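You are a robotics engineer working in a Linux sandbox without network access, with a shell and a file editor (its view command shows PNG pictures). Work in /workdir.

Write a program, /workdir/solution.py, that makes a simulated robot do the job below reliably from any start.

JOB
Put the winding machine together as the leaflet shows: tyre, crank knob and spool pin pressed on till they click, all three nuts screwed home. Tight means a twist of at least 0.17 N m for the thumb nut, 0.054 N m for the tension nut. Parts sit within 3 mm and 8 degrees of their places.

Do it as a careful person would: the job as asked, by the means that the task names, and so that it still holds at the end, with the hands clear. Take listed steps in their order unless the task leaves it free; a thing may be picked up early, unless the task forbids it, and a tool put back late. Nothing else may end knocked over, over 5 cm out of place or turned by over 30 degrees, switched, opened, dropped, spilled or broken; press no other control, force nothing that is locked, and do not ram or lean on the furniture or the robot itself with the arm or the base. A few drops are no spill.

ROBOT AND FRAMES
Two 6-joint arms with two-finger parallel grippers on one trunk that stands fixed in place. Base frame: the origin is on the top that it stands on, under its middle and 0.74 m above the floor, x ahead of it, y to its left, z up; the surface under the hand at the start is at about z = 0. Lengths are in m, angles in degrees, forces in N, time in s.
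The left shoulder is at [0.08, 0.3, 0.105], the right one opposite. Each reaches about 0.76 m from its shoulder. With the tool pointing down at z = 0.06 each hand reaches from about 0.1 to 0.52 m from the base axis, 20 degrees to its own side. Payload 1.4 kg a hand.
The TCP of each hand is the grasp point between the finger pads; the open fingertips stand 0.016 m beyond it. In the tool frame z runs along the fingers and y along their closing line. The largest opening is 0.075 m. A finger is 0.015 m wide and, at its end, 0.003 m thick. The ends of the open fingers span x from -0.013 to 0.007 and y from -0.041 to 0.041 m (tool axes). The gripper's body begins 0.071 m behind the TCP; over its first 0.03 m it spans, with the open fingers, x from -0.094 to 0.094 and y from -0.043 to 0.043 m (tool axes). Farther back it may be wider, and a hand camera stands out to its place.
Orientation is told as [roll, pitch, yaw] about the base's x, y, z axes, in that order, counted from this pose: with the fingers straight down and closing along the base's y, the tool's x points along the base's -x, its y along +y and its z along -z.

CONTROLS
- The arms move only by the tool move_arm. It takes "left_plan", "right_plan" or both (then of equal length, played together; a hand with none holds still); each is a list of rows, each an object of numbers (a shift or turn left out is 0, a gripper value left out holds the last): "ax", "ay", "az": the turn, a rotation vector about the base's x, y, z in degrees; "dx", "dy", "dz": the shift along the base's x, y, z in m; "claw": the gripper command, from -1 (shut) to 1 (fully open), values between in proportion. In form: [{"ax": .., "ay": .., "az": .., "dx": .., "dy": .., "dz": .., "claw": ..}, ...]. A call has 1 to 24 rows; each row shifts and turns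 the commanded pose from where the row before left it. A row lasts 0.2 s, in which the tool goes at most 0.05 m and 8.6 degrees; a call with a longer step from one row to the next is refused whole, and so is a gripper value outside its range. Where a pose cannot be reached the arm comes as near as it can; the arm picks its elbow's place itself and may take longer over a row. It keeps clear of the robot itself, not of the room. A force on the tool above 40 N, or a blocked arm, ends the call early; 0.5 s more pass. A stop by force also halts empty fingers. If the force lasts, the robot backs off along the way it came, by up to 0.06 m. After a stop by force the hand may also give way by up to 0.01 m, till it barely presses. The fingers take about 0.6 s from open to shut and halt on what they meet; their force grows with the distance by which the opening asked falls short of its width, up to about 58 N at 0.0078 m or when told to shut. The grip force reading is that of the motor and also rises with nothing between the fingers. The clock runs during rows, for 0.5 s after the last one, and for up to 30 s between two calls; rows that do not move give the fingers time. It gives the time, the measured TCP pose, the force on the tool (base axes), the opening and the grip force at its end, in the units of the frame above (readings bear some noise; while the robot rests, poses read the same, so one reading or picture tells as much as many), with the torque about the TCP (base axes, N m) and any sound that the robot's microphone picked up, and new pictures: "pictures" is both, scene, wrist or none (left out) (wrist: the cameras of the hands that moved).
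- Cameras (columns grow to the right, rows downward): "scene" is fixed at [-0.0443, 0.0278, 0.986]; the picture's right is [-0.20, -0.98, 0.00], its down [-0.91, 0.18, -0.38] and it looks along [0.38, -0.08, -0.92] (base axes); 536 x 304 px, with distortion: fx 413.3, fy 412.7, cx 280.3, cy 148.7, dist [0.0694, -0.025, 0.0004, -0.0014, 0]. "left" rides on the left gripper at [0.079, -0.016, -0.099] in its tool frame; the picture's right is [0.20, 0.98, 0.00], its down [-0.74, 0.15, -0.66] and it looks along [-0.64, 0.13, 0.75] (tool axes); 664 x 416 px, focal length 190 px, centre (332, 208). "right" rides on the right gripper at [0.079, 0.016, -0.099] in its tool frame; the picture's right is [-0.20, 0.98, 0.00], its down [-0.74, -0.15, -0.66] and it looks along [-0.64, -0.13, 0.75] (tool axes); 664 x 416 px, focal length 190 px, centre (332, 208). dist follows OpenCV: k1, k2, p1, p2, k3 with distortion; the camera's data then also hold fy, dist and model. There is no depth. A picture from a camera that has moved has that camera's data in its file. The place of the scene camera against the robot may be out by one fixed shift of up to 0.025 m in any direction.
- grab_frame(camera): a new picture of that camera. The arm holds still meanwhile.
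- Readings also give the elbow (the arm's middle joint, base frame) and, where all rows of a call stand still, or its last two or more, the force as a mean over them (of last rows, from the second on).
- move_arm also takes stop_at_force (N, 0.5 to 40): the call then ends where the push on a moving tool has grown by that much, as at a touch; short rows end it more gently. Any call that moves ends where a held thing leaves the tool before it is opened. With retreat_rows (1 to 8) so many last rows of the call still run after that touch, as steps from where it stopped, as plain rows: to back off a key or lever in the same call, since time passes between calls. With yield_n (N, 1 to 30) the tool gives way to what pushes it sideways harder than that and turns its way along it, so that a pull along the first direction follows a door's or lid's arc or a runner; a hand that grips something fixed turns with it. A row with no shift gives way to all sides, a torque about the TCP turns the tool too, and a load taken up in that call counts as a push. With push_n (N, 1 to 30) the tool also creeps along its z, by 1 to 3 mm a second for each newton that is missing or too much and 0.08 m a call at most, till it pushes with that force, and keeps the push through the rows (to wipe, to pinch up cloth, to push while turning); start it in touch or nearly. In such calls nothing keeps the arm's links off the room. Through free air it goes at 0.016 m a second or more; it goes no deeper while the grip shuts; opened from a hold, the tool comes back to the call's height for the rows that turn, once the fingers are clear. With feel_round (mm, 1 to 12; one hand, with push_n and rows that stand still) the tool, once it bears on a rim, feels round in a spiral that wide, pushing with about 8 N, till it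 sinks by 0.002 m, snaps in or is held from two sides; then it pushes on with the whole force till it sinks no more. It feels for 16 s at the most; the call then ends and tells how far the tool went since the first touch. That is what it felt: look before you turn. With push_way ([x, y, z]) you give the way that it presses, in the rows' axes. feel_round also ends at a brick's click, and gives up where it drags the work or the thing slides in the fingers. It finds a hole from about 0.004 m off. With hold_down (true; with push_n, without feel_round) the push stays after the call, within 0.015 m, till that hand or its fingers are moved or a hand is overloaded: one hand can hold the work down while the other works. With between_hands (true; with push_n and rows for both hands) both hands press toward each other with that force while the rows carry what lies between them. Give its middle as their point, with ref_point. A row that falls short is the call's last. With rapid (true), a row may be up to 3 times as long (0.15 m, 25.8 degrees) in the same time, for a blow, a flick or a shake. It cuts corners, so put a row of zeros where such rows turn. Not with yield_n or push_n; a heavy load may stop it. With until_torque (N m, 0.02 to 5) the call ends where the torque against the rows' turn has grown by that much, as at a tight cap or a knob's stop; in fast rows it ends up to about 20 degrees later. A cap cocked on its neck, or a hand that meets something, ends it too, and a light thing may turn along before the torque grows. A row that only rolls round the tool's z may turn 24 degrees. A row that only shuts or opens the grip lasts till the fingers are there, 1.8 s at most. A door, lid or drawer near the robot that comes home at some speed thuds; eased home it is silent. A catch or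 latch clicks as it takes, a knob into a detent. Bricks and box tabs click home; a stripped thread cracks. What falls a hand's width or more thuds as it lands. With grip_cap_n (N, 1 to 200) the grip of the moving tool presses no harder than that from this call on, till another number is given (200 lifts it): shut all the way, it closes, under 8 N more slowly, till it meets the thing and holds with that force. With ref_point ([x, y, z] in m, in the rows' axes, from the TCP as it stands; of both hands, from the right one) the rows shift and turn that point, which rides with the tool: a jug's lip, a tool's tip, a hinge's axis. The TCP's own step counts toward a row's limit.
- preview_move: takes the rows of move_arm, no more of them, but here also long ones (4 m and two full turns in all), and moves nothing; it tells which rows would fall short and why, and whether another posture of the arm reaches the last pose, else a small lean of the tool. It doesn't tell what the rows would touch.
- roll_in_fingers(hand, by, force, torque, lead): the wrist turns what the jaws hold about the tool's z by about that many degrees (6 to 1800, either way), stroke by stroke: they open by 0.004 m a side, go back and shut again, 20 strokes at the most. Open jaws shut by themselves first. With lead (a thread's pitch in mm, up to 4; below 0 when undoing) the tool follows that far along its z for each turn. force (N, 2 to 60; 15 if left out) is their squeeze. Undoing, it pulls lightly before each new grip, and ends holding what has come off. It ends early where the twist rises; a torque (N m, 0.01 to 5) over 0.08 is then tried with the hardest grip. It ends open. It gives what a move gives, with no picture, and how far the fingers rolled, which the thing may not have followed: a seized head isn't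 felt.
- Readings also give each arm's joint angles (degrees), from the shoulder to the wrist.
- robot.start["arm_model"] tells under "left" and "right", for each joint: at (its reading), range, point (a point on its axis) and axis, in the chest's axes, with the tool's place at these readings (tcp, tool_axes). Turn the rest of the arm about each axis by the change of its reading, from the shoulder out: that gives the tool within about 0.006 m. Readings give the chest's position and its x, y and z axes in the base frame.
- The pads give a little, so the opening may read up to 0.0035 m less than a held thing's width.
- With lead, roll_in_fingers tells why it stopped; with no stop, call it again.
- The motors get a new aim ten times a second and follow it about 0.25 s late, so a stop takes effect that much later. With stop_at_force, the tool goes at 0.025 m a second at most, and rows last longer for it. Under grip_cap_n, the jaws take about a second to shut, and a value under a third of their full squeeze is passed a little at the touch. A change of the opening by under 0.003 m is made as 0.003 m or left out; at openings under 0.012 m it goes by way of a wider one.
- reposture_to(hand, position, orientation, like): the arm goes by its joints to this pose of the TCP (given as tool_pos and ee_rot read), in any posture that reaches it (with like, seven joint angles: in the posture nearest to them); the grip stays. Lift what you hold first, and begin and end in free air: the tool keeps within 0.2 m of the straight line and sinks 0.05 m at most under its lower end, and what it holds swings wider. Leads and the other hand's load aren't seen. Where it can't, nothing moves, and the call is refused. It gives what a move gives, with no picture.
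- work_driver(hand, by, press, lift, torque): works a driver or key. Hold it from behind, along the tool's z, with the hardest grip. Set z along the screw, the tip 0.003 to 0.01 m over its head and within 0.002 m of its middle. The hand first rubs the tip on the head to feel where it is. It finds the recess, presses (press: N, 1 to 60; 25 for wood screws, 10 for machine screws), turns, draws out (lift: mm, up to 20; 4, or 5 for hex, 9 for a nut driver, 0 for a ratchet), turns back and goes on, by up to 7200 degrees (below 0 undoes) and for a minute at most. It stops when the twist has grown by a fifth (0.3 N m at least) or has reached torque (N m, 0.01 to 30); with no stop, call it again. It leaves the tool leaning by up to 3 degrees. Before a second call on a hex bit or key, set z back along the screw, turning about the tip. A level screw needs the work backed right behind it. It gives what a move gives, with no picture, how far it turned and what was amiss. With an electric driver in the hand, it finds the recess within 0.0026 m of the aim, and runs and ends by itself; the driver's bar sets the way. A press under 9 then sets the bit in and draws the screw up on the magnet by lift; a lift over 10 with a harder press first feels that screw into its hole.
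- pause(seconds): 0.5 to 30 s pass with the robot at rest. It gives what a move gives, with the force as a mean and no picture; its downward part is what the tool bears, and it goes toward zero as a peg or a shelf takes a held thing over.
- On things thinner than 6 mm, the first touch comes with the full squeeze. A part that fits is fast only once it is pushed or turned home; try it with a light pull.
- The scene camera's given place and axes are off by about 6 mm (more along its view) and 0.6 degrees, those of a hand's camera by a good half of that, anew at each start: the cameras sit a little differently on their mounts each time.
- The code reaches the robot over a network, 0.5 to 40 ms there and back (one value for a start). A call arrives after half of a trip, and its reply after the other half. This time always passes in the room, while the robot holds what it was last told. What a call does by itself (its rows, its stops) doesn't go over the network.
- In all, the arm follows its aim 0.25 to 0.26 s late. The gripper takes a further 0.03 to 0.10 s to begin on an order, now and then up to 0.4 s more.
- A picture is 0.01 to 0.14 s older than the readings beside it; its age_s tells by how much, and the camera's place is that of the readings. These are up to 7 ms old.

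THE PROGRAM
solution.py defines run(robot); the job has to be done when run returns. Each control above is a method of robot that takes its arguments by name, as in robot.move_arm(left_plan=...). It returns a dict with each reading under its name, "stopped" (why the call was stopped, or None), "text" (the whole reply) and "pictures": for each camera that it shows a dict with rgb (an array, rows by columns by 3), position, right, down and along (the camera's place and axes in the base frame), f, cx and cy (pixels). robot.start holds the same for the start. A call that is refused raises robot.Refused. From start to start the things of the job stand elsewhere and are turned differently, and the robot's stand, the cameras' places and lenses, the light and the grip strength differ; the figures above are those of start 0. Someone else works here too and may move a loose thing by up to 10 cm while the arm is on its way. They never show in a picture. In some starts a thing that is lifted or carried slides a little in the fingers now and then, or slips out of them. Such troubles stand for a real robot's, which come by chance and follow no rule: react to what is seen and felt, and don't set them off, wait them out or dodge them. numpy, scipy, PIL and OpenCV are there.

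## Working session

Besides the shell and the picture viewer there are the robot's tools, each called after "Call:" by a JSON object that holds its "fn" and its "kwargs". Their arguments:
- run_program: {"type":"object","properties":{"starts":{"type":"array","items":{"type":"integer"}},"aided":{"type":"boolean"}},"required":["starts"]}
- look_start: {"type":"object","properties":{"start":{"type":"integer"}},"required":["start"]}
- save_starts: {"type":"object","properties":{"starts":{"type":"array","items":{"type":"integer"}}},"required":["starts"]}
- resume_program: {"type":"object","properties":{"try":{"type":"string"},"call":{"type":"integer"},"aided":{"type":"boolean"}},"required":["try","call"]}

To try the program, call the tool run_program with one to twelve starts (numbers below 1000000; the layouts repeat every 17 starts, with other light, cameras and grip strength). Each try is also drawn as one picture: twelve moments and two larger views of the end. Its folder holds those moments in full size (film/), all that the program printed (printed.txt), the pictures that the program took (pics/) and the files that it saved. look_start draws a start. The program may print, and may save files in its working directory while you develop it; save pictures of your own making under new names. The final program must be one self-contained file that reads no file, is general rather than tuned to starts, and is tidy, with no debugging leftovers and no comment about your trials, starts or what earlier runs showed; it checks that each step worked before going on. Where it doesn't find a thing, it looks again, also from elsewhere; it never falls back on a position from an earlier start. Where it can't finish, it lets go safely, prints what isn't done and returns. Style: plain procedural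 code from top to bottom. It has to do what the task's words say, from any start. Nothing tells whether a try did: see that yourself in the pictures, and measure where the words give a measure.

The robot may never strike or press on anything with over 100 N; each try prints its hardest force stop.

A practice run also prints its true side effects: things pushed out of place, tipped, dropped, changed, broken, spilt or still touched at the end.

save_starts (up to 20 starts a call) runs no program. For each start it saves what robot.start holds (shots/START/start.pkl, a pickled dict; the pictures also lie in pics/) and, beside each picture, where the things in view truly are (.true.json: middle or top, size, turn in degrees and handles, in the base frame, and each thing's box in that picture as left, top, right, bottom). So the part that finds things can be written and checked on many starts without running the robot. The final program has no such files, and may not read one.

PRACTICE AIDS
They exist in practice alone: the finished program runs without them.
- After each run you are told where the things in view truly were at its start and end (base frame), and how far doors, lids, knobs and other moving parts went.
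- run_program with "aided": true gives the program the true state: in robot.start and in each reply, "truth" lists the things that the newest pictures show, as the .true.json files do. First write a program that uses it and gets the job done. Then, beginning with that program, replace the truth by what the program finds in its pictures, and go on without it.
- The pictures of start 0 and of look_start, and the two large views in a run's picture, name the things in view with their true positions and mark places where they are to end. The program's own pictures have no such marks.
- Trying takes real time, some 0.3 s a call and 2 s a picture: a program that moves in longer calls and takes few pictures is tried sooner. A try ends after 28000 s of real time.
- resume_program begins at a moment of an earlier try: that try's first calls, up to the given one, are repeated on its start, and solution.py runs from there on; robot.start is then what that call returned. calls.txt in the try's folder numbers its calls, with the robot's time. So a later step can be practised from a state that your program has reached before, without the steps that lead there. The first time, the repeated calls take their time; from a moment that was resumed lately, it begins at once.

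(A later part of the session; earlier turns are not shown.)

Call:
{"fn": "run_program", "kwargs": {"starts": [5,0,16,7,9,11], "aided": true}}

```text
start 5: the program ran to its end; ended at 244 s after 219 calls; force stops 0; side effects: none; picture: runs/020_start5/film.png
truly, at the start (base frame, m): winding machine base middle [0.289, -0.004, 0.027], turned 1.0 degrees; winder spindle middle [0.267, 0.238, 0.029], turned 157.0 degrees; drive wheel middle [0.344, -0.18, 0.029], turned -87.0 degrees; spacer middle [0.339, -0.293, 0.016], turned 83.0 degrees; spacer middle [0.262, -0.321, 0.016], turned 92.0 degrees; bearing bar middle [0.427, -0.23, 0.017], turned -87.0 degrees; crank arm middle [0.264, -0.182, 0.016], turned -87.0 degrees; steel bobbin middle [0.309, 0.251, 0.012], turned -163.0 degrees; tension disc middle [0.347, 0.312, 0.016], turned -90.0 degrees; tension disc middle [0.347, 0.25, 0.016], turned -90.0 degrees; winder spool middle [0.403, 0.311, 0.028], turned 162.0 degrees; rubber tyre middle [0.14, 0.257, 0.005], turned -83.0 degrees; thumb nut middle [0.279, -0.259, 0.013], turned -87.0 degrees; thumb nut middle [0.313, -0.331, 0.013], turned -6.0 degrees; crank knob middle [0.264, 0.312, 0.014], turned 144.0 degrees; tension nut middle [0.437, 0.198, 0.013], turned -73.0 degrees
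truly, at the end (base frame, m): winding machine base middle [0.244, -0.008, 0.027], turned -6.0 degrees; winder spindle middle [0.284, -0.004, 0.023], turned 158.0 degrees; drive wheel middle [0.344, -0.18, 0.029], turned -87.0 degrees; spacer middle [0.339, -0.293, 0.016], turned 83.0 degrees; spacer middle [0.262, -0.321, 0.016], turned 92.0 degrees; bearing bar middle [0.427, -0.23, 0.017], turned -87.0 degrees; crank arm middle [0.264, -0.182, 0.016], turned -87.0 degrees; steel bobbin middle [0.239, -0.041, 0.02], turned 149.0 degrees; winder spool middle [0.403, 0.311, 0.028], turned 162.0 degrees; rubber tyre middle [0.271, -0.012, 0.027], turned 105.0 degrees; thumb nut middle [0.279, -0.259, 0.013], turned -87.0 degrees; thumb nut middle [0.313, -0.331, 0.013], turned -6.0 degrees; tension nut middle [0.437, 0.198, 0.013], turned -73.0 degrees; spool pin middle [0.408, 0.247, 0.013], turned -19.0 degrees; spindle tray middle [0.347, 0.25, 0.009], turned -90.0 degrees; wheel tray middle [0.342, -0.235, 0.007], turned -87.0 degrees

start 0: the program ran to its end; ended at 99 s after 86 calls; force stops 0; side effects: none; picture: runs/020_start0/film.png
truly, at the start (base frame, m): winding machine base middle [0.291, 0.002, 0.027], turned 171.0 degrees; winder spindle middle [0.354, 0.2, 0.029], turned -93.0 degrees; drive wheel middle [0.383, -0.184, 0.029], turned -102.0 degrees; spacer middle [0.492, -0.346, 0.008], turned 81.0 degrees; spacer middle [0.401, -0.282, 0.016], turned -31.0 degrees; bearing bar middle [0.449, -0.255, 0.017], turned -102.0 degrees; crank arm middle [0.305, -0.165, 0.016], turned -102.0 degrees; steel bobbin middle [0.165, 0.195, 0.006], turned -102.0 degrees; tension disc middle [0.36, 0.324, 0.016], turned -93.0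 degrees; tension disc middle [0.357, 0.262, 0.016], turned -93.0 degrees; winder spool middle [0.404, 0.332, 0.028], turned 17.0 degrees; rubber tyre middle [0.29, 0.225, 0.011], turned -76.0 degrees; thumb nut middle [0.313, -0.301, 0.013], turned 9.0 degrees; thumb nut middle [0.342, -0.263, 0.013], turned 164.0 degrees; crank knob middle [0.159, 0.249, 0.008], turned 117.0 degrees; tension nut middle [0.403, 0.208, 0.013], turned -9.0 degrees
truly, at the end (base frame, m): winding machine base middle [0.291, 0.002, 0.027], turned 171.0 degrees; drive wheel middle [0.383, -0.184, 0.029], turned -102.0 degrees; spacer middle [0.492, -0.346, 0.008], turned 81.0 degrees; spacer middle [0.401, -0.282, 0.016], turned -31.0 degrees; bearing bar middle [0.449, -0.255, 0.017], turned -102.0 degrees; crank arm middle [0.305, -0.165, 0.016], turned -102.0 degrees; steel bobbin middle [0.165, 0.195, 0.006], turned -102.0 degrees; tension disc middle [0.33, -0.042, 0.031], turned -26.0 degrees; tension disc middle [0.33, -0.042, 0.025], turned -130.0 degrees; winder spool middle [0.404, 0.332, 0.028], turned 17.0 degrees; thumb nut middle [0.313, -0.301, 0.013], turned 9.0 degrees; thumb nut middle [0.342, -0.263, 0.013], turned 164.0 degrees; tension nut middle [0.33, -0.042, 0.047], turned -91.0 degrees; spool pin middle [0.425, 0.251, 0.013], turned -43.0 degrees; wheel tray middle [0.366, -0.237, 0.007], turned -102.0 degrees; winder leaflet middle [0.622, 0.007, 0.133], turned -91.0 degrees

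start 16: the program did not end by itself; ended at 303 s after 334 calls; force stops 0; side effects: wind post is still touched; picture: runs/020_start16/film.png
truly, at the start (base frame, m): winding machine base middle [0.299, -0.01, 0.027], turned 5.0 degrees; winder spindle middle [0.162, 0.244, 0.023], turned 96.0 degrees; drive wheel middle [0.352, -0.19, 0.029], turned -90.0 degrees; spacer middle [0.219, -0.348, 0.01], turned -67.0 degrees; spacer middle [0.473, -0.369, 0.01], turned -9.0 degrees; bearing bar middle [0.432, -0.245, 0.017], turned -90.0 degrees; crank arm middle [0.386, -0.332, 0.016], turned -111.0 degrees; steel bobbin middle [0.277, 0.324, 0.012], turned -85.0 degrees; tension disc middle [0.352, 0.33, 0.016], turned -85.0 degrees; tension disc middle [0.357, 0.268, 0.016], turned -85.0 degrees; winder spool middle [0.43, 0.337, 0.028], turned -85.0 degrees; rubber tyre middle [0.154, 0.302, 0.005], turned -81.0 degrees; thumb nut middle [0.282, -0.265, 0.013], turned -90.0 degrees; thumb nut middle [0.261, -0.32, 0.013], turned -54.0 degrees; crank knob middle [0.264, 0.193, 0.014], turned -81.0 degrees; tension nut middle [0.458, 0.191, 0.013], turned -44.0 degrees
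truly, at the end (base frame, m): winding machine base middle [0.299, -0.01, 0.027], turned 5.0 degrees; winder spindle middle [0.162, 0.244, 0.023], turned 96.0 degrees; drive wheel middle [0.352, -0.19, 0.029], turned -90.0 degrees; spacer middle [0.219, -0.348, 0.01], turned -67.0 degrees; spacer middle [0.473, -0.369, 0.01], turned -9.0 degrees; bearing bar middle [0.432, -0.245, 0.017], turned -90.0 degrees; crank arm middle [0.386, -0.332, 0.016], turned -111.0 degrees; steel bobbin middle [0.277, 0.324, 0.012], turned -85.0 degrees; tension disc middle [0.352, 0.33, 0.016], turned -85.0 degrees; winder spool middle [0.43, 0.337, 0.028], turned -85.0 degrees; thumb nut middle [0.282, -0.265, 0.013], turned -90.0 degrees; thumb nut middle [0.261, -0.32, 0.013], turned -54.0 degrees; tension nut middle [0.458, 0.191, 0.013], turned -44.0 degrees; spool pin middle [0.35, 0.038, 0.052], turned -167.0 degrees; wheel tray middle [0.347, -0.245, 0.007], turned -90.0 degrees; spindle tray middle [0.357, 0.268, 0.009], turned -85.0 degrees

start 7: the program did not end by itself; ended at 360 s after 246 calls; force stops 0; side effects: none; picture: runs/020_start7/film.png
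truly, at the start (base frame, m): winding machine base middle [0.292, -0.023, 0.027], turned -177.0 degrees; winder spindle middle [0.305, 0.144, 0.029], turned 110.0 degrees; drive wheel middle [0.378, -0.229, 0.029], turned -108.0 degrees; spacer middle [0.302, -0.244, 0.016], turned -40.0 degrees; spacer middle [0.256, -0.3, 0.016], turned 84.0 degrees; bearing bar middle [0.45, -0.282, 0.017], turned -97.0 degrees; crank arm middle [0.366, -0.359, 0.016], turned 167.0 degrees; steel bobbin middle [0.185, 0.244, 0.006], turned -53.0 degrees; tension disc middle [0.352, 0.259, 0.016], turned -90.0 degrees; tension disc middle [0.352, 0.197, 0.016], turned -90.0 degrees; winder spool middle [0.435, 0.132, 0.028], turned -180.0 degrees; rubber tyre middle [0.157, 0.17, 0.005], turned 138.0 degrees; thumb nut middle [0.235, -0.249, 0.007], turned -141.0 degrees; thumb nut middle [0.252, -0.352, 0.013], turned 11.0 degrees; crank knob middle [0.255, 0.188, 0.014], turned -121.0 degrees; tension nut middle [0.397, 0.174, 0.013], turned 65.0 degrees
truly, at the end (base frame, m): winding machine base middle [0.256, -0.006, 0.027], turned -165.0 degrees; winder spindle middle [0.305, 0.144, 0.029], turned 110.0 degrees; drive wheel middle [0.378, -0.229, 0.029], turned -108.0 degrees; spacer middle [0.184, 0.032, 0.024], turned 157.0 degrees; bearing bar middle [0.254, 0.015, 0.038], turned -178.0 degrees; crank arm middle [0.366, -0.359, 0.016], turned 167.0 degrees; steel bobbin middle [0.185, 0.244, 0.006], turned -53.0 degrees; tension disc middle [0.352, 0.259, 0.016], turned -90.0 degrees; tension disc middle [0.352, 0.197, 0.016], turned -90.0 degrees; winder spool middle [0.435, 0.132, 0.028], turned -180.0 degrees; rubber tyre middle [0.157, 0.17, 0.005], turned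 138.0 degrees; thumb nut middle [0.329, 0.022, 0.049], turned -177.0 degrees; thumb nut middle [0.252, -0.352, 0.013], turned 11.0 degrees; crank knob middle [0.255, 0.188, 0.014], turned -121.0 degrees; tension nut middle [0.397, 0.174, 0.013], turned 65.0 degrees; spool pin middle [0.452, 0.202, 0.013], turned -57.0 degrees

start 9: the program ran to its end; ended at 251 s after 199 calls; force stops 0; side effects: none; picture: runs/020_start9/film.png
truly, at the start (base frame, m): winding machine base middle [0.299, 0.013, 0.027], turned 150.0 degrees; winder spindle middle [0.361, 0.185, 0.029], turned -87.0 degrees; drive wheel middle [0.337, -0.168, 0.029], turned 55.0 degrees; spacer middle [0.322, -0.259, 0.016], turned -5.0 degrees; spacer middle [0.386, -0.278, 0.016], turned 104.0 degrees; bearing bar middle [0.432, -0.231, 0.017], turned -86.0 degrees; crank arm middle [0.248, -0.209, 0.016], turned -58.0 degrees; steel bobbin middle [0.139, 0.244, 0.006], turned -136.0 degrees; tension disc middle [0.355, 0.309, 0.016], turned -87.0 degrees; tension disc middle [0.358, 0.247, 0.016], turned -87.0 degrees; winder spool middle [0.454, 0.324, 0.028], turned 118.0 degrees; rubber tyre middle [0.136, 0.199, 0.005], turned 87.0 degrees; thumb nut middle [0.284, -0.262, 0.013], turned -86.0 degrees; thumb nut middle [0.294, -0.309, 0.013], turned -33.0 degrees; crank knob middle [0.172, 0.31, 0.008], turned 136.0 degrees; tension nut middle [0.266, 0.159, 0.013], turned 24.0 degrees
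truly, at the end (base frame, m): winding machine base middle [0.299, 0.013, 0.027], turned 150.0 degrees; winder spindle middle [0.361, 0.185, 0.029], turned -87.0 degrees; drive wheel middle [0.288, 0.045, 0.037], turned 65.0 degrees; spacer middle [0.322, -0.259, 0.016], turned -5.0 degrees; spacer middle [0.386, -0.278, 0.016], turned 104.0 degrees; bearing bar middle [0.432, -0.231, 0.017], turned -86.0 degrees; crank arm middle [0.276, 0.051, 0.059], turned 155.0 degrees; steel bobbin middle [0.139, 0.244, 0.006], turned -136.0 degrees; tension disc middle [0.355, 0.309, 0.016], turned -87.0 degrees; tension disc middle [0.358, 0.247, 0.016], turned -87.0 degrees; winder spool middle [0.454, 0.324, 0.028], turned 118.0 degrees; rubber tyre middle [0.136, 0.199, 0.005], turned 87.0 degrees; thumb nut middle [0.284, -0.262, 0.013], turned -86.0 degrees; thumb nut middle [0.294, -0.309, 0.013], turned -33.0 degrees; crank knob middle [0.175, 0.087, 0.008], turned 157.0 degrees; tension nut middle [0.266, 0.159, 0.013], turned 24.0 degrees

start 11: the program ran to its end; ended at 305 s after 289 calls; force stops 0; side effects: none; picture: runs/020_start11/film.png
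truly, at the start (base frame, m): winding machine base middle [0.341, 0.016, 0.027], turned 24.0 degrees; winder spindle middle [0.216, 0.329, 0.023], turned -155.0 degrees; drive wheel middle [0.34, -0.201, 0.029], turned -83.0 degrees; spacer middle [0.253, -0.324, 0.016], turned -8.0 degrees; spacer middle [0.423, -0.391, 0.008], turned 15.0 degrees; bearing bar middle [0.426, -0.246, 0.017], turned -83.0 degrees; crank arm middle [0.238, -0.214, 0.016], turned 67.0 degrees; steel bobbin middle [0.249, 0.27, 0.012], turned -41.0 degrees; tension disc middle [0.347, 0.312, 0.016], turned -90.0 degrees; tension disc middle [0.347, 0.25, 0.016], turned -90.0 degrees; winder spool middle [0.392, 0.31, 0.028], turned -180.0 degrees; rubber tyre middle [0.114, 0.194, 0.005], turned -54.0 degrees; thumb nut middle [0.383, -0.282, 0.013], turned 30.0 degrees; thumb nut middle [0.333, -0.336, 0.013], turned -142.0 degrees; crank knob middle [0.303, 0.272, 0.014], turned 63.0 degrees; tension nut middle [0.399, 0.255, 0.013], turned -88.0 degrees
truly, at the end (base frame, m): winding machine base middle [0.251, 0.011, 0.027], turned 22.0 degrees; winder spindle middle [0.236, -0.019, 0.037], turned 113.0 degrees; drive wheel middle [0.283, 0.001, 0.037], turned -62.0 degrees; spacer middle [0.253, -0.324, 0.016], turned -8.0 degrees; spacer middle [0.423, -0.391, 0.008], turned 15.0 degrees; bearing bar middle [0.426, -0.246, 0.017], turned -83.0 degrees; crank arm middle [0.295, 0.006, 0.059], turned 25.0 degrees; steel bobbin middle [0.249, 0.27, 0.012], turned -41.0 degrees; tension disc middle [0.347, 0.312, 0.016], turned -90.0 degrees; tension disc middle [0.347, 0.25, 0.016], turned -90.0 degrees; winder spool middle [0.392, 0.31, 0.028], turned -180.0 degrees; rubber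 tyre middle [0.236, -0.018, 0.022], turned -89.0 degrees; thumb nut middle [0.383, -0.282, 0.013], turned 30.0 degrees; thumb nut middle [0.333, -0.336, 0.013], turned -142.0 degrees; crank knob middle [0.303, 0.272, 0.014], turned 63.0 degrees; tension nut middle [0.399, 0.255, 0.013], turned -88.0 degrees
```

```bash
cd /workdir; for d in runs/020_*; do echo "#### $d"; grep -v "^  #\|^  shot" $d/log.txt | cut -c1-230 | head -70; done
```

```text
#### runs/020_start0
===== disc 0 0.35423509
LOOK disc [(np.float64(0.58), array([363.8, 252.5,  16.9]), 0), (np.float64(0.57), array([364.4, 252.6,  15.9]), 0), (np.float64(0.06), array([393.5, 226. ,   8.7]), 0)] true [368. 316.  16.] t0 [363. 254.  16.] t0
PICK disc merit 0.52 [ 1.1  0.  -0.1] {'cost': 0.0, 'direct': 1.0, 'lean': 0.0, 'opening': 40.0, 'room': 4.5, 'rise': 0.9} yaw -15
  miss [0.2 0.2 0.4]
  HELD merit 0.51 found 0.59 [-0.9  0.2 13.7] axis [ 1.4 -0.4]
  HELD merit 0.57 found 0.69 [-1.2  0.1 14. ] axis [ 1.1 -0.5]
  base found 0.68 [ 1.7 -0.3  2.2  0.  -0.   0.2]
TRY disc (0, 0) start [-0.3  0.1 -0.1 -2.1 -1.5  0.1]
  pushed to -1.3 (want < 3.6) [-0.  -0.1 -1.4 -2.9 -2.1  0. ]
  base found 0.70 [ 1.4 -0.5  1.7 -0.1  0.2  0.2]
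SEEN disc merit 0.46 [-0.4  0.4  1.2] true [ -18. -329.] y96 t0 z[13, 19] [-45.  37.] y59 t0 z[22, 28]
LEFT []
===== disc 27.0 0.895541248
LOOK disc [(np.float64(0.58), array([368.3, 314.3,  17.4]), 0), (np.float64(0.35), array([371.3, 311.9,   9.7]), 0), (np.float64(0.1), array([391.4, 333.8,   9.3]), 0)] true [368. 316.  16.] t0 [326. -49.  25.] t0
PICK disc merit 0.48 [ 0.8  0.5 -0.9] {'cost': 0.4, 'direct': 1.0, 'lean': 0.0, 'opening': 40.0, 'room': 4.5, 'rise': 1.4} yaw -120
  miss [-0.5  0.4 -1. ]
  HELD merit 0.54 found 0.62 [-0.6  0.1 14.4] axis [ 0.7 -0.2]
  HELD merit 0.54 found 0.65 [-0.8  0.  14.6] axis [-0.1 -0.2]
  base found 0.72 [ 1.3 -0.4  1.8 -0.1  0.1  0.2]
TRY disc (0, 0) start [ 0.  -0.   2.2 -1.6 -1.1  0.1]
  pushed to -0.2 (want < 3.6) [ 0.2 -0.4 -0.2 -1.9 -1.3  0. ]
  base found 0.69 [ 0.5 -1.1  1.5 -0.  -0.   0. ]
SEEN disc merit 0.48 [-0.4  0.4  2. ] true [-45.  37.] y163 t0 z[28, 34] [-45.  37.] y59 t0 z[22, 28]
LEFT []
===== tension nut 58.4 1.531551388
LOOK tension nut [(np.float64(0.78), array([407.2, 196.6,  13. ]), 0)] true [406. 198.  13.] t0
PICK tension nut merit 0.59 [ 1.4 -0.6  0.3] {'cost': 0.0, 'direct': 1.0, 'lean': 0.0, 'opening': 35.2, 'room': 4.5, 'rise': 0.1} yaw -15
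  miss [-0.4 -0.   1.1]
  HELD merit 0.55 found 0.70 [-0.6  0.1 20.9] axis [-0.8  0.1]
  HELD merit 0.46 found 0.61 [-0.7  0.1 21. ] axis [-1.3  0. ]
  base found 0.70 [1.3 0.6 1.3 0.2 0.3 0.2]
TRY tension nut (0, 0) start [ 0.1  0.2  1.3 -0.8 -0.6  0. ]
  pushed to 5.2 (want < 11.6) [ 0.6 -0.8  5.1 -1.4 -1.   0. ]
  SCREW 6.032803129847233 time: 97.3
left_tool_pos: [0.3367, -0.0331, 0.0635]
left_ee_rot: [-0.7, -0.7, -120.8]
left_force: [-0.9, 1.3, -0.5]
left_mean force: [-0.63, 1.13, -0.5]
left_ft_torque: [0.01, 0.01, 0.0]
left_width: 0.0331
left_gripper_force: 0.0
left_joint angles: [55.2, 42.7, 0.0, 59.9, 77.8, 89.1, -65.6]
left_elbow: [0.1731, 0.137, 0.299]
right_tool_pos: [0.2811, -0.3738, 0.1604]
right_ee_rot: [-1.5, -2.7, -17. true [-45.  37.] y98 t0 z[40, 54]
  base found 0.75 [ 0.6 -0.3  0.5 -0.2  0.1  0.2]
SEEN tension nut merit 0.63 [0. 0. 6.] true [-45.  37.] y98 t0 z[40, 54]
LEFT ['tension nut']
#### runs/020_start11
BASE PLAN [-110.    0.    0.    0.    0.    0.] spare -0.05134556055160133 0.024486445049016592 0.026562215236365774
  base found 0.66 [-0.4  1.6 -1.4  0.  -0.3  0.3]
  base found 0.66 [ 1.9  0.9 -2.9  0.5  0.  -2.3]
SLID [ 8.9 -7.7  0.   0.   0.  -2.5] 0.013668543304203307
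learn 0.7295245042625711 [ 3.  -1.8  0.1  0.2 -0.2  0.2]
learn 0.7189003071526708 [-1.3 -1.4  0.5  0.2 -0.1 -0.5]
learn 0.7548887052211127 [-1.8  0.8 -0.7  0.3 -0.   0.1]
learn 0.642915725780334 [ 0.1 -0.1 -2.8  0.3  0.3  0. ]
learn 0.7534119146929129 [ 2.8  0.6  0.2 -0.1 -0.1  0.2]
learn 0.6917621396305702 [ 2.7 -0.4  2.5 -0.2 -0.1 -0. ]
learn 0.7825217105450005 [ 1.   0.2  0.3 -0.2 -0.1  0.1]
learn 0.6219769869250015 [ 0.6  0.5  1.9 -0.1  0.   0.5]
learn 0.7984515987865347 [ 1.5  1.6  0.3 -0.  -0.3 -0.1]
learn 0.7728104771051396 [ 0.4  0.6  0.2 -0.   0.3 -0.2]
learn 0.7770282308256482 [ 0.9  0.6  1.3  0.2 -0.1 -0.2]
learn 0.7756784974906061 [ 0.7  0.1  0.5  0.1 -0.2 -0. ]
===== spindle 51.6 3.26445594
LOOK spindle [(np.float64(0.42), array([215.3, 324.1,  23.2]), 0), (np.float64(0.41), array([215.3, 324.1,  23. ]), 0), (np.float64(0.06), array([223.2, 341.2,  22.8]), 0)] true [218. 322.  23.] t0
PICK spindle merit 0.33 [ 1.3  0.6 -0.2] {'cost': 0.0, 'direct': 1.0, 'lean': 0.0, 'opening': 25.9, 'room': 4.5, 'rise': 0.3} yaw 15
  miss [-0.6 -0.4 -0.5]
  HELD merit 0.36 found 0.55 [-2.   0.  33.8] axis [ 0.4 -0. ]
  HELD merit 0.43 found 0.60 [-1.8  0.  33.4] axis [ 0.9 -0.3]
  base found 0.70 [0.4 1.4 0.5 0.1 0.  0.2]
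TRY spindle (0, 0) start [ 0.1 -0.   0.4 -0.1  0.1 -0.1]
  pushed to -2.0 (want < 3.2) [ 0.3 -1.3 -2.  -0.3  0.2 -0. ]
  base found 0.72 [-0.9  2.2 -0.4  0.5  0.1 -0. ]
SEEN spindle merit 0.42 [ 0.4  0.4 -0.4] true [-24. -22.] y104 t0 z[14, 60]
LEFT []
===== tyre 80.2 3.89169872
LOOK tyre [(np.float64(0.72), array([110.4, 191.8,   3.7]), 0)] true [112. 190.   5.] t0
PICK tyre merit 0.63 [ 0.4 -0.4  0.1] {'cost': 0.1, 'direct': 1.0, 'lean': 0.0, 'opening': 39.7, 'room': 4.5, 'rise': -0.0} yaw -41
  miss [ 0.5 -0.4  0.4]
  HELD merit 0.67 found 0.78 [-0.6  0.1 18.7] axis [ 0.5 -0.1]
  HELD merit 0.63 found 0.72 [-0.7  0.2 18.9] axis [ 1.  -0.2]
  base found 0.72 [-1.   0.4  0.7  0.1 -0.  -0. ]
TRY tyre (0, 0) start [ 0.3  0.2 -0.5 -0.  -0.  -0.2]
  pushed to -2.0 (want < 17.0) [ 1.3 -0.8 -2.  -0.4 -0.2 -0.2]
  PRESS 14 7.297355158592477 False true [-26. -22.] y-100 t11 z[16, 32]
  PRESS 22 4.936480988587789 False true [-26. -22.] y-101 t11 z[15, 31]
  PRESS 30 2.2385114982705225 False true [-26. -22.] y-101 t10 z[15, 30]
  base found 0.59 [-3.4 -0.6 -1.9  0.3  0.3 -0.1]
SEEN tyre merit 0.59 [-0.4  0.4  1.6] true [-26. -22.] y-100 t9 z[15, 30]
LEFT ['tyre']
===== wheel 121.9 4.49409546
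LOOK wheel [(np.float64(0.64), array([ 327. , -208.5,   27.9]), 0)] true [ 326. -212.   29.] t0
PICK wheel merit 0.58 [-0.4  0.7  0.1] {'cost': 0.0, 'direct': 1.0, 'lean': 0.0, 'opening': 31.7, 'room': 4.5, 'rise': -1.0} yaw 15
  miss [-0.2  0.   0. ]
  HELD merit 0.59 found 0.73 [-1.2  0.2 33.2] axis [0.1 0.4]
  HELD merit 0.29 found 0.42 [ 1.   0.2 33.9] axis [-0.5  0.4]
  base found 0.74 [10.4 11.  -0.9  0.1  0.1  1.1]
TRY wheel (0, 0) start [-0.2  0.4 -1.9 -0.1  0.   0.1]
  pushed to 16.0 (want < 3.2) [ 0.4  1.3 16.1  0.1 -0.2  0.1]
  HELD merit 0.23 found 0.33 [ 4.6  1.  34.5] axis [0.  0.7]
  base found 0.78 [ 0.3 -1.   0.2  0.  -0.2 -0.2]
TRY wheel (0, 0) start [ 0.6 -0.3 -1.2 -0.3  0.1 -0. ]
  pushed to 13.7 (want < 3.2) [ 1.1  0.4 13.7  0.6 -0.7 -0. ]
  HELD merit 0.23 found 0.31 [ 6.6  0.8 34.3] axis [0.1 0.9]
  base found 0.78 [ 1.1 -2.1 -0.1  0.1 -0.3 -0.4]
TRY wheel (1.2, 0) start [ 0.3  0.2 -0.1 -0.1 -0.3 -0.1]
  pushed to 14.1 (want < 3.2) [ 0.2 -0.7 14.2  0.3 -0.4 -0.2]
  HELD merit 0.21 found 0.30 [ 6.7  0.7 34.2] axis [-0.2  1.1]
  base found 0.79 [ 1.5 -1.2  0.8  0.1 -0.3 -0.2]
TRY wheel (-1.2, 0) start [ 0.1 -0.4 -0.9 -0.3  0.   0.2]
  wiggle at 7.977098358556796
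  pushed to 6.5 (want < 3.2) [ 0.2  0.8  6.7  1.3 -1.   0.1]
  HELD merit 0.22 found 0.33 [ 6.5  0.7 33.8] axis [-1.1  1.3]
  base found 0.78 [ 1.  -1.4  0.9  0.2 -0.4 -0.3]
TRY wheel (0, 1.2) start [-0.5 -0.4  0.  -0.2  0.1  0. ]
  wiggle at 7.479173513239404
  pushed to 6.3 (want < 3.2) [ 1.8  1.8  6.5  1.8 -1.5  0. ]
#### runs/020_start16
===== spool pin 0 0.38039675
LOOK spool pin [(np.float64(0.74), array([415.6, 194.8,  14.3]), 99), (np.float64(0.74), array([415.5, 194.9,  14.5]), 100), (np.float64(0.31), array([427.2, 206.4,  13.7]), 85)] true?
PICK spool pin merit 0.68 [-0.1 -0.4 -0.5] {'cost': 3.7, 'direct': 0.0, 'lean': 100.0, 'opening': 19.9, 'room': 4.5, 'rise': 1.3} yaw 42
  miss [-0.7  0.4 -1.6]
  HELD merit 0.74 found 0.80 [25.4  0.1  5.5] axis [-56.6  -0.1]
REST (array([269.2, 108.4,  11.6]), np.float64(99.0), array([-0.,  0., -1.]))
LOOK spool pin [(np.float64(0.68), array([243.5,  97.1,   5.8]), 99), (np.float64(0.68), array([243.5,  97.1,   5.7]), 100), (np.float64(0.14), array([265.8, 106.9,  28.2]), 0)] true?
PICK spool pin merit 0.51 [-0.3 -0.1  0.6] {'cost': 2.3, 'direct': 0.0, 'lean': -55.0, 'opening': 19.9, 'room': 4.5, 'rise': -1.2} yaw 27
  miss [ 0.2 -0.8  0.6]
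  HELD merit 0.46 found 0.66 [-21.7   0.4  25.6] axis [46.9  0. ]
REST (array([244. ,  95.5,  -0.2]), np.float64(0.0), array([ 0.8,  0. , -0.6]))
LOOK spool pin [(np.float64(0.67), array([247. ,  93.2,  28. ]), 0), (np.float64(0.36), array([247.3,  93.6,  40.3]), 1), (np.float64(0.22), array([265.3,  96.5,   8. ]), 99)] true?
PICK spool pin merit 0.63 [ 0.6 -0.8 -0.2] {'cost': 0.0, 'direct': 1.0, 'lean': 0.0, 'opening': 33.8, 'room': 4.5, 'rise': -0.4} yaw -45
  miss [-0.3 -0.1 -1.1]
  HELD merit 0.61 found 0.73 [-0.9  0.3 16.5] axis [-0.6  0.3]
  HELD merit 0.65 found 0.76 [-0.6  0.1 16. ] axis [-0.2  0.2]
  base found 0.73 [ 0.6 -0.8  1.6 -0.1 -0.1  0. ]
TRY spool pin (0, 0) start [-0.1 -0.2 -0.3  0.   0.1  0.1]
  pushed to 5.0 (want < 4.2) [ 0.3 -0.1  5.  -0.3 -0.2  0.2]
  HELD merit 0.66 found 0.77 [-0.4  0.  15.8] axis [-0.1  0.3]
  base found 0.73 [-0.6 -0.3  0.5  0.   0.  -0.1]
TRY spool pin (0, 0) start [-0.2  0.5 -0.7  0.2  0.1  0.1]
  pushed to 6.6 (want < 4.2) [ 0.6 -1.1  6.6 -0.3 -0.3  0.1]
  HELD merit 0.67 found 0.77 [-0.4 -0.  15.6] axis [0.  0.3]
  base found 0.73 [ 0.  -0.5  0.9 -0.1 -0.  -0.1]
TRY spool pin (1.2, 0) start [-0.  -0.5 -0.2 -0.1  0.1 -0.1]
  pushed to 7.8 (want < 4.2) [-1.   0.1  7.8 -0.1  0.  -0.1]
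  HELD merit 0.68 found 0.77 [-0.3 -0.  15.6] axis [0.1 0.3]
  base found 0.73 [-0.2 -0.4  1.  -0.1 -0.1  0.1]
TRY spool pin (-1.2, 0) start [-0.2  0.4  0.8  0.1  0.  -0. ]
  pushed to 6.4 (want < 4.2) [-0.5 -0.1  6.4 -0.2 -0.2 -0.1]
  HELD merit 0.68 found 0.76 [-0.3 -0.1 15.5] axis [0.1 0.3]
  base found 0.74 [-0.3 -0.1  1.1 -0.   0.   0. ]
TRY spool pin (0, 1.2) start [-0.  -0.4  0.2  0.   0.1  0. ]
  pushed to 6.4 (want < 4.2) [ 0.  -0.9  6.4 -0.2 -0.1 -0. ]
  HELD merit 0.68 found 0.78 [-0.2 -0.1 15.4] axis [0.3 0.3]
  base found 0.74 [ 0.3  0.3  0.7  0.1 -0.   0.2]
TRY spool pin (0, -1.2) start [-0.1  0.3 -0.3  0.1  0.1  0.2]
  pushed to 6.7 (want < 4.2) [ 1.1 -0.6  6.7 -0.2 -0.3  0.3]
  HELD merit 0.68 found 0.77 [-0.2 -0.1 15.3] axis [0.3 0.3]
  base found 0.74 [ 0.3 -0.2  0.9 -0.1 -0.   0.2]
TRY spool pin (2.5, 0) start [-0.1 -0.3 -0.1  0.3  0.1  0.1]
  pushed to 8.0 (want < 4.2) [-1.   0.2  8.   0.  -0.1  0. ]
  HELD merit 0.69 found 0.77 [-0.2 -0.1 15.3] axis [0.3 0.3]
  base found 0.72 [0.5 0.5 1.  0.1 0.  0.1]
TRY spool pin (-2.5, 0) start [ 0.4  0.1 -0.5  0.1  0.1 -0.1]
  pushed to 8.3 (want < 4.2) [ 1.6 -1.5  8.3 -0.4 -0.4 -0. ]
REST (array([244. ,  95.5,  -0.2]), np.float64(0.0), array([ 0.,  0., -1.]))
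LOOK spool pin [(np.float64(0.65), array([242.9,  95.4,  28.5]), 0)] true?
PICK spool pin merit 0.59 [ 0.7 -0.   0.3] {'cost': 0.0, 'direct': 1.0, 'lean': 0.0, 'opening': 33.8, 'room': 4.5, 'rise': 0.0} yaw -54
  miss [-1.  -0.2 -0.7]
  HELD merit 0.62 found 0.71 [ 0.1  0.1 18.6] axis [-0.9  0. ]
  HELD merit 0.65 found 0.75 [ 0.   0.1 18.9] axis [-0.9  0.1]
  base found 0.76 [ 1.1 -0.7  1.4 -0.2 -0.1  0.1]
TRY spool pin (0, 0) start [ 0.4  0.2  0.6 -0.1 -0.1 -0. ]
  pushed to 4.9 (want < 4.2) [ 0.1 -0.1  4.9 -0.6 -0.3  0. ]
  HELD merit 0.65 found 0.77 [-0.1  0.  19. ] axis [-0.8  0.2]
  base found 0.74 [ 0.9  0.   0.1 -0.  -0.1  0.1]
TRY spool pin (0, 0) start [-0.4  0.1  0.4 -0.4 -0.2  0. ]
  pushed to 6.3 (want < 4.2) [-0.1 -0.7  6.3 -0.9 -0.5 -0. ]
  HELD merit 0.66 found 0.76 [-0.1  0.  19.1] axis [-0.9  0.2]
  base found 0.74 [ 0.3  0.2 -0.   0.  -0.   0.1]
TRY spool pin (1.2, 0) start [ 0.7  0.4 -1.6  0.2 -0.1 -0. ]
  pushed to 7.9 (want < 4.2) [ 0.5  0.4  7.9 -0.1 -0.5 -0. ]
  HELD merit 0.64 found 0.76 [-0.2  0.1 19.2] axis [-1.   0.2]
  base found 0.73 [ 0.5 -0.5  1.1 -0.1 -0.1  0.1]
TRY spool pin (-1.2, 0) start [ 0.1  0.2  0.3 -0.2 -0.   0.1]
  pushed to 5.7 (want < 4.2) [-0.2 -0.   5.6 -0.4 -0.   0.2]
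  HELD merit 0.64 found 0.74 [-0.2  0.1 19.3] axis [-1.2  0.2]
  base found 0.75 [-0.3 -0.4  1.1 -0.  -0.1 -0.1]
#### runs/020_start5
BASE PLAN [-50.   10.    0.    0.    0.   14.9] spare -0.028366434099757032 0.01983747757247445 0.04276944086472671
  base found 0.69 [-0.4 -0.7  1.7 -0.1 -0.1  0.1]
  base found 0.16 [-13.3   2.7   0.7   0.1  -0.1 -14.2]
SLID [ 20.  -18.5   0.    0.    0.   -0.6] -0.0074496380390191574
===== spindle 23.6 2.14838785
LOOK spindle [(np.float64(0.48), array([258.1, 237.2,  28.9]), 0), (np.float64(0.48), array([258.1, 237.2,  28.9]), 0), (np.float64(0.03), array([232.2, 243.2,  29.1]), 0)] true [256. 237.  29.] t0
PICK spindle merit 0.37 [-0.8 -0.5 -0.4] {'cost': 0.0, 'direct': 1.0, 'lean': 0.0, 'opening': 25.9, 'room': 4.5, 'rise': 0.0} yaw -15
  miss [-0.4 -0.1  0.1]
  HELD merit 0.39 found 0.58 [-3.4 -0.2 34.2] axis [ 0.5 -0. ]
  HELD merit 0.43 found 0.62 [-3.5 -0.2 33.9] axis [ 1.1 -0.1]
  base found 0.09 [-6.6 -1.3  0.2  0.   0.1 -4.5]
TRY spindle (0, 0) start [ 0.3 -0.4  0.3 -0.2 -0.1 -0. ]
  pushed to 0.8 (want < 3.2) [ 0.7 -0.7  0.7 -0.6 -0.3 -0. ]
  base found 0.09 [ 4.6  4.8 -0.2 -0.1 -0.3  0.1]
SEEN spindle merit 0.46 [0.4 0.4 1.2] true [ -1. -33.] y114 t0 z[14, 60]
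LEFT []
===== tyre 47.4 2.80340073
LOOK tyre [(np.float64(0.75), array([131.4, 257.1,   3.9]), 0)] true [129. 256.   5.] t0
PICK tyre merit 0.33 [ 0.4 -0.2  0.1] {'cost': 0.5, 'direct': 1.0, 'lean': 0.0, 'opening': 39.7, 'room': 4.5, 'rise': 0.2} yaw 0
  miss [ 1.  -0.5  0.7]
  HELD merit 0.68 found 0.79 [-0.  -0.  19.8] axis [0.5 0.1]
  HELD merit 0.62 found 0.74 [-0.3  0.  20.2] axis [0.3 0.1]
  base found 0.10 [ 5.1  5.  -0.5 -0.  -0.2 -0. ]
TRY tyre (0, 0) start [-0.1 -0.3  0.6 -0.3  0.1  0. ]
  pushed to 0.4 (want < 17.0) [-0.5 -1.1  0.4 -1.1 -0.4 -0.1]
  PRESS 14 7.8216575293425095 False true [  0. -32.] y-132 t1 z[17, 27]
  PRESS 22 6.075981665110753 False true [  0. -32.] y-132 t1 z[16, 26]
  PRESS 30 3.4520695400820216 False true [  0. -32.] y-132 t1 z[16, 26]
  base found 0.09 [ 2.1  2.2 -0.1  0.1  0.  -0. ]
SEEN tyre merit 0.57 [-0.4 -0.4 -2.4] true [ -1. -32.] y-132 t0 z[16, 26]
LEFT ['tyre']
===== bobbin 94.9 3.59107363
LOOK bobbin [(np.float64(0.41), array([300.3, 249.5,  11.2]), 0), (np.float64(0.41), array([300.3, 249.5,  11.6]), 0)] true [298. 250.  12.] t0
PICK bobbin merit 0.47 [0.5 0.1 0.4] {'cost': 0.0, 'direct': 1.0, 'lean': 0.0, 'opening': 34.0, 'room': 4.5, 'rise': -0.5} yaw -15
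  miss [-0.1 -0.4 -0.8]
  HELD merit 0.46 found 0.65 [-0.6  0.1 16.5] axis [2.5 0.1]
  HELD merit 0.55 found 0.74 [-1.2  0.1 17.4] axis [4. 0.]
  base found 0.09 [ 5.1  5.1 -0.4 -0.1  0.  -0.2]
TRY bobbin (0, 0) start [-0.3 -0.6 -0.3  0.1  0.1 -0. ]
  pushed to -13.4 (want < 3.0) [ -0.6  -0.4 -13.4   0.2   0.2  -0. ]
  base found 0.10 [ 4.9  4.8 -0.1 -0.1 -0.2 -0.2]
SEEN bobbin merit 0.05 [ 0.4  0.4 12.4] true [ -2. -33.] y155 t0 z[14, 26]
LOOK bobbin [(np.float64(0.26), array([259.3, -14.8,  18.3]), 0), (np.float64(0.01), array([225.2, -53.4,  66.4]), 0)] true [228. -42.  20.] t0
SEEK 1 bobbin [(np.float64(0.5), array([228., -41.,  21.]), False), (np.float64(0.31), array([ 252., -169.,   12.]), True), (np.float64(0.26), array([259., -15.,  18.]), True), (np.float64(0.24), array([193.,  31.,  19.]), True), 
LOOK bobbin [(np.float64(0.3), array([ 250.2, -169.5,   15. ]), 143), (np.float64(0.28), array([ 252.3, -195.4,   10.9]), 0), (np.float64(0.27), array([ 252. , -169.4,    9.1]), 0)] true [228. -42.  20.] t0
LOOK bobbin [(np.float64(0.23), array([261.4, -16.9,  24.9]), 76), (np.float64(0.16), array([257.8, -10.8,  20.1]), 0), (np.float64(0.15), array([258.1, -11.1,  18.7]), 0)] true [228. -42.  20.] t0
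SEEK 2 bobbin [(np.float64(0.69), array([428., 195.,  14.]), False), (np.float64(0.58), array([228., -41.,  18.]), False), (np.float64(0.52), array([228., -41.,  18.]), False), (np.float64(0.38), array([338., 247.,  14.]), False),
LOOK bobbin [(np.float64(0.48), array([522. , 155.7,   9.4]), 128)] true [228. -42.  20.] t0
PICK bobbin merit 0.16 [ 0.5  0.4 -0.6] {'cost': 3.9, 'direct': 0.0, 'lean': 80.0, 'opening': 34.0, 'room': 4.5, 'rise': -2.0} yaw -2
  miss [ 1.6 -0.9  0.4]
LOOK bobbin [(np.float64(0.38), array([533.6, 144.6,  11.1]), 132)] true [228. -42.  20.] t0
PICK bobbin merit 0.10 [ 0.3 -0.1 -0.4] {'cost': 4.0, 'direct': 0.0, 'lean': 80.0, 'opening': 34.0, 'room': 4.5, 'rise': -0.1} yaw -3
LOOK bobbin [(np.float64(0.3), array([536.3, 144.5,   9. ]), 134)] true [228. -42.  20.] t0
PICK bobbin merit 0.10 [-0.2  0.1 -0.5] {'cost': 4.0, 'direct': 0.0, 'lean': 80.0, 'opening': 34.0, 'room': 4.5, 'rise': -2.1} yaw -2
LOOK bobbin [(np.float64(0.43), array([538. , 134.8,   5.7]), 133)] true [228. -42.  20.] t0
PICK bobbin merit 0.10 [ 0.4 -0.1 -0.3] {'cost': 4.0, 'direct': 0.0, 'lean': 85.0, 'opening': 34.0, 'room': 4.5, 'rise': -4.0} yaw -1
LOOK bobbin [(np.float64(0.31), array([540.9, 122.6,   2.3]), 136)] true [228. -42.  20.] t0
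PICK bobbin merit 0.06 [ 0.3 -0.1 -0.2] {'cost': 4.4, 'direct': 0.0, 'lean': 80.0, 'opening': 34.0, 'room': 4.5, 'rise': -4.0} yaw -2
LOOK bobbin [(np.float64(0.33), array([543.5, 119.1,   0.3]), 134)] true [228. -42.  20.] t0
NO WAY bobbin
LEFT ['bobbin']
#### runs/020_start7
BASE PLAN [-40.   20.    0.    0.    0.  -14.9] spare -0.016555715654089698 0.020230355901652286 0.028901482847919602
  base found 0.70 [ 1.3  1.6  1.1  0.3 -0.2 -0.1]
  base found 0.09 [-3.   5.1  0.5  0.1  0.1  0.1]
SLID [18.3  7.9  0.   0.   0.  -0.1] 0.003920138871996659
===== spacer 22.2 2.14971153
LOOK spacer [(np.float64(0.8), array([ 302.9, -241.8,   15.2]), 0)] true [ 302. -243.   16.] t0 [ 257. -299.   16.] t0
PICK spacer merit 0.64 [0.8 0.  0.2] {'cost': 0.0, 'direct': 1.0, 'lean': 0.0, 'opening': 29.3, 'room': 4.5, 'rise': -0.3} yaw 15
  miss [-0.2 -0.5 -0.1]
  HELD merit 0.55 found 0.72 [-1.3  0.  23.6] axis [1.2 0.3]
  HELD merit 0.63 found 0.77 [-1.4  0.  23.6] axis [1.8 0.4]
  base found 0.12 [ 0.2  5.1  0.1 -0.1  0.   0.3]
TRY spacer (0, 0) start [-0.8 -0.8 -2.2  1.  -0.9  0.1]
  pushed to 1.3 (want < 4.0) [-1.4 -0.8  1.2  1.2 -1.1  0.2]
  base found 0.12 [ 4.6 -3.6 -0.3 -0.   0.  -0. ]
SEEN spacer merit 0.71 [-0.4 -0.4 -1.2] true [-89.   8.] y158 t0 z[14, 34] [ 76. 284.] y-111 t0 z[6, 26]
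LEFT []
===== spacer 52.3 2.746156479
LOOK spacer [(np.float64(0.69), array([ 257.6, -297.8,   14.3]), 0)] true [342.  10.  24.] t0 [ 257. -299.   16.] t0
PICK spacer merit 0.57 [0.4 0.7 0.2] {'cost': 1.4, 'direct': 1.0, 'lean': 0.0, 'opening': 29.3, 'room': 4.5, 'rise': -1.2} yaw 0
  miss [ 0.6 -0.3  0.1]
  HELD merit 0.64 found 0.79 [-0.4  0.2 27.8] axis [ 0.9 -0.1]
  HELD merit 0.66 found 0.78 [-0.4  0.2 27.5] axis [ 1.6 -0.1]
  base found 0.12 [-4.9  5.  -0.2 -0.3  0.3  0.3]
TRY spacer (0, 0) start [ 0.2  0.1 -0.7  0.   0.3 -0. ]
  pushed to 2.2 (want < 4.0) [0.3 1.4 2.2 0.5 0.  0. ]
  base found 0.10 [ 4.7 -4.8  0.6  0.2 -0.  -0.1]
SEEN spacer merit 0.74 [-0.4 -0.4  1.2] true [-89.   8.] y158 t0 z[14, 34] [ 47. -63.] y-42 t0 z[14, 34]
LEFT []
===== bar 81.0 3.450679378
LOOK bar [(np.float64(0.84), array([ 451.3, -278.3,   17.2]), 0)] true [ 450. -280.   17.] t0
PICK bar merit 0.81 [ 0.  -0.2 -0.7] {'cost': 0.3, 'direct': 1.0, 'lean': 0.0, 'opening': 44.0, 'room': 4.5, 'rise': 0.4} yaw 84
  miss [ 0.2  0.4 -0.1]
  HELD merit 0.75 found 0.85 [ 0.4  0.2 15. ] axis [0.5 0.6]
  HELD merit 0.81 found 0.87 [ 0.6 -0.1 15. ] axis [0.5 1.1]
  base found 0.09 [-0.6 -2.8 -0.1  0.  -0.  -0.1]
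TRY bar (0, 0) start [ 0.1  1.   1.3  0.1 -0.1 -0. ]
  wiggle at 8.413813678097577
  pushed to 5.2 (want < 3.0) [ 0.   0.3  5.2  1.  -0.7  0.2]
  HELD merit 0.54 found 0.86 [ 0.3  0.  15.1] axis [3.6 1.5]
  base found 0.10 [ 0.  -1.6  0.5 -0.  -0.1 -0.2]
TRY bar (0, 0) start [ 0.6  0.7 -1.1  0.  -0.  -0. ]
  pushed to 1.0 (want < 3.0) [ 0.6  0.1  1.   0.7 -0.5 -0. ]
  base found 0.16 [ 0.9  0.2 -0.3 -0.1 -0.   0.2]
SEEN bar merit 0.78 [-0.4 -0.4  1.6] true [-23. -26.] y-27 t0 z[34, 42]
LEFT []
===== thumb nut 124.5 4.280306788
LOOK thumb nut [(np.float64(0.52), array([ 236.2, -247.8,    5.4]), 0), (np.float64(0.52), array([ 236.3, -247.8,    5. ]), 0), (np.float64(0.34), array([ 236.3, -247.9,    9.2]), 32)] true [ 235. -248.    7.] t0 [ 253. -351.   13
PICK thumb nut merit 0.47 [-0.1  0.6  0.2] {'cost': 2.8, 'direct': 0.0, 'lean': 30.0, 'opening': 32.8, 'room': 0.1, 'rise': -3.0} yaw 0
  miss [ 0.8  0.2 -0.1]
  HELD merit 0.57 found 0.68 [ 4.5  0.  21.3] axis [-29.2   0.1]
REST (array([ 319.9, -300. ,    6. ]), np.float64(0.0), array([-0.5,  0. , -0.9]))
LOOK thumb nut [(np.float64(0.75), array([ 324.7, -299.5,   11. ]), 0)] true [ 323. -301.   13.] t0 [ 253. -351.   13.] t0
PICK thumb nut merit 0.44 [ 0.7 -0.7  0.1] {'cost': 0.0, 'direct': 1.0, 'lean': 0.0, 'opening': 37.8, 'room': 4.5, 'rise': -1.9} yaw 1
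  miss [0.4 0.7 0.2]
  HELD merit 0.57 found 0.71 [-1.  -0.  19.3] axis [0.1 0.1]
  HELD merit 0.44 found 0.60 [-0.7 -0.2 19.1] axis [-0.9 -0.2]
  base found 0.17 [ 0.5  4.8 -0.2 -0.3  0.   0.3]
TRY thumb nut (0, 0) start [ 0.4 -0.1  1.3 -0.  -0.2 -0.1]
  pushed to 1.0 (want < 12.0) [ 0.5  0.3  0.9  0.  -0.2 -0.1]
  SCREW -2.3174274630254414 time: 208.5
left_tool_pos: [0.2744, 0.376, 0.1602]
left_ee_rot: [1.6, -1.2, 18.8]
left_force: [-0.3, -0.1, -0.3]
left_ft_torque: [-0.01, -0.02, -0.05]
left_width: 0.0751
left_gripper_force: 0.1
left_joint angles: [-18.4, -0.8, 0.0, 97.2, 82.4, 91.6, 0.4]
left_elbow: [0.076, 0.305, 0.3692]
right_tool_pos: [0.3449, 0.0032, 0.0591]
right_ee_rot: [0.1, -0.4, -76.1]
#### runs/020_start9
===== wheel 0 0.355977009
LOOK wheel [(np.float64(0.59), array([ 333. , -166.6,   27.9]), 0), (np.float64(0.59), array([ 333. , -166.6,   28. ]), 0), (np.float64(0.11), array([ 346. , -172.6,   28.9]), 0)] true [ 333. -167.   29.] t0
PICK wheel merit 0.46 [ 0.   0.5 -0.6] {'cost': 0.0, 'direct': 1.0, 'lean': 0.0, 'opening': 31.7, 'room': 4.5, 'rise': -0.9} yaw 30
  miss [ 0.3  0.4 -0.8]
  HELD merit 0.49 found 0.62 [-0.6  0.3 32.1] axis [0.2 0.1]
  HELD merit 0.55 found 0.65 [-0.3  0.4 31.7] axis [-0.4 -0.2]
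  base found 0.69 [-0.9  0.2  0.7  0.   0.3  0.1]
TRY wheel (0, 0) start [-0.7  0.8  1.3  0.2 -0.2  0.3]
  pushed to -0.8 (want < 3.2) [ 1.4  0.4 -0.8  0.5 -0.6  0.1]
  base found 0.68 [-0.1  0.2 -0.1  0.1  0.3 -0.1]
SEEN wheel merit 0.53 [ 0.   0.  -0.8] true [ 26. -22.] y-68 t0 z[14, 60]
LEFT []
===== crank 28.6 1.434685199
  base found 0.66 [ 0.8  1.1  0.8  0.2 -0.1 -0. ]
  base found 0.70 [ 0.5  1.6  0.3  0.4 -0.1  0.2]
SQUARE 21 [24. 23. 22. 23. 22. 22. 24. 23. 23. 23. 24. 24. 26. 28. 32. 35. 38. 42. 46. 48. 49. 51. 52. 49. 48. 42. 39. 36. 30. 26.] true [ 26. -22.] y-68 t0 z[14, 60]
LOOK crank [(np.float64(0.23), array([ 272.3, -205.6,   14.5]), 0), (np.float64(0.02), array([ 227.2, -204.6,   15.9]), 0), (np.float64(0.01), array([ 241.4, -198.4,   16.3]), 3)] true [ 327. -202.   16.] t0
SEEK 1 crank [(np.float64(0.23), array([ 272., -206.,   14.]), True), (np.float64(0.19), array([ 382., -275.,   16.]), False), (np.float64(0.14), array([ 333., -255.,   16.]), True), (np.float64(0.06), array([ 334., -208.,   15.])
LOOK crank [(np.float64(0.1), array([ 303.1, -187.6,   15.6]), 0), (np.float64(0.06), array([ 302.3, -212.3,   14.5]), 138), (np.float64(0.06), array([ 300. , -195.1,   18.1]), 78)] true [ 327. -202.   16.] t0
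SEEK 2 crank [(np.float64(0.64), array([ 326., -201.,   16.]), True), (np.float64(0.39), array([  23., -362.,    9.]), True), (np.float64(0.35), array([ 459., -244.,   12.]), True), (np.float64(0.29), array([  29., -270.,    9.]),
LOOK crank [(np.float64(0.68), array([ 327.5, -201.5,   14.6]), 0)] true [ 327. -202.   16.] t0
PICK crank merit 0.64 [ 0.6  0.4 -0.4] {'cost': 0.4, 'direct': 1.0, 'lean': 0.0, 'opening': 33.2, 'room': 4.5, 'rise': -0.8} yaw 141
  miss [ 0.   0.3 -0.4]
  HELD merit 0.56 found 0.63 [ 1.3  0.5 16.2] axis [0.2 0.2]
  HELD merit 0.50 found 0.57 [ 1.5  0.4 15.9] axis [0.1 0.4]
  base found 0.68 [ 0.9  0.9  1.4  0.4 -0.1  0.1]
TRY crank (0, 0) start [ 0.1 -0.5 -0.9 -0.2  0.2 -0.3]
  pushed to -1.8 (want < 3.0) [-0.3  0.7 -1.8  0.4 -0.2 -0.2]
  base found 0.67 [-0.4  1.2 -0.2  0.1 -0.   0. ]
SEEN crank merit 0.34 [-0.4 -0.4 -0.4] true [ 39. -21.] y5 t5 z[48, 70]
LEFT []
===== knob 123.5 26.531179432
LOOK knob [(np.float64(0.5), array([165.6, 310.9,  11. ]), 88), (np.float64(0.5), array([165.6, 310.9,  10.9]), 89), (np.float64(0.14), array([169.6, 314.6,  13.9]), 0)] true [164. 309.   8.] t89
PICK knob merit 0.39 [ 0.1 -0.7 -0.3] {'cost': 3.7, 'direct': 0.0, 'lean': 90.0, 'opening': 30.6, 'room': 4.5, 'rise': 2.7} yaw 41
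  miss [0.1 0.2 0.4]
  HELD merit 0.50 found 0.69 [18.3 -0.4 10.8] axis [-57.3  -0. ]
REST (array([300.7, 235.9,  14.3]), np.float64(90.0), array([ 0.,  0., -1.]))
LOOK knob [(np.float64(0.61), array([292.3, 225.9,  15.9]), 87), (np.float64(0.61), array([292.3, 225.9,  15.7]), 87), (np.float64(0.28), array([288.4, 222.4,  19. ]), 0)] true [291. 225.  14.] t89
PICK knob merit 0.39 [ 0.3 -0.5 -0.2] {'cost': 2.1, 'direct': 0.0, 'lean': -55.0, 'opening': 30.6, 'room': 4.5, 'rise': 1.5} yaw 56
  miss [ 0.3  0.4 -0.6]
  HELD merit 0.41 found 0.60 [-14.9  -0.2  20.5] axis [48. -0.]
REST (array([175.1, 100.8,  -0.4]), np.float64(0.0), array([ 0.8, -0. , -0.5]))
LOOK knob [(np.float64(0.5), array([169.3,  86.8,  10.7]), 89), (np.float64(0.2), array([166.1,  82.7,  12.6]), 0), (np.float64(0.15), array([173.6, 104.1,  39.8]), 0)] true [169.  86.   8.] t89
PICK knob merit 0.42 [-0.1  0.2  0.7] {'cost': 2.2, 'direct': 0.0, 'lean': 45.0, 'opening': 30.6, 'room': 4.5, 'rise': 2.3} yaw -117
  miss [-0.2 -1.2  5.4]
LOOK knob [(np.float64(0.51), array([169. ,  86.7,  10.1]), 92), (np.float64(0.51), array([169. ,  86.7,  10.1]), 92), (np.float64(0.2), array([167.4,  84.7,  12.5]), 0)] true [169.  86.   8.] t89
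PICK knob merit 0.43 [-0.1  0.2  0.9] {'cost': 2.7, 'direct': 0.0, 'lean': 45.0, 'opening': 30.6, 'room': 4.5, 'rise': 1.7} yaw -116
  miss [-0.  -1.  10.8]
LOOK knob [(np.float64(0.47), array([169.2,  87. ,  10. ]), 91), (np.float64(0.46), array([169.2,  86.8,   9.7]), 89), (np.float64(0.17), array([166.7,  83. ,  12.9]), 0)] true [169.  86.   8.] t89
PICK knob merit 0.41 [-0.3  0.3  0.8] {'cost': 2.7, 'direct': 0.0, 'lean': 45.0, 'opening': 30.6, 'room': 4.5, 'rise': 1.6} yaw -116
  miss [ 0.1 -1.6  9.2]
LOOK knob [(np.float64(0.48), array([168.9,  87. ,  10.3]), 90), (np.float64(0.47), array([168.9,  86.8,   9.8]), 89), (np.float64(0.23), array([167.6,  84.9,  13.3]), 0)] true [169.  86.   8.] t89
PICK knob merit 0.44 [-0.1 -0.1 -0.1] {'cost': 2.2, 'direct': 0.0, 'lean': 45.0, 'opening': 30.6, 'room': 4.5, 'rise': 1.9} yaw -116
  miss [ 0.1 -1.7  8.2]
LEFT ['knob']
```

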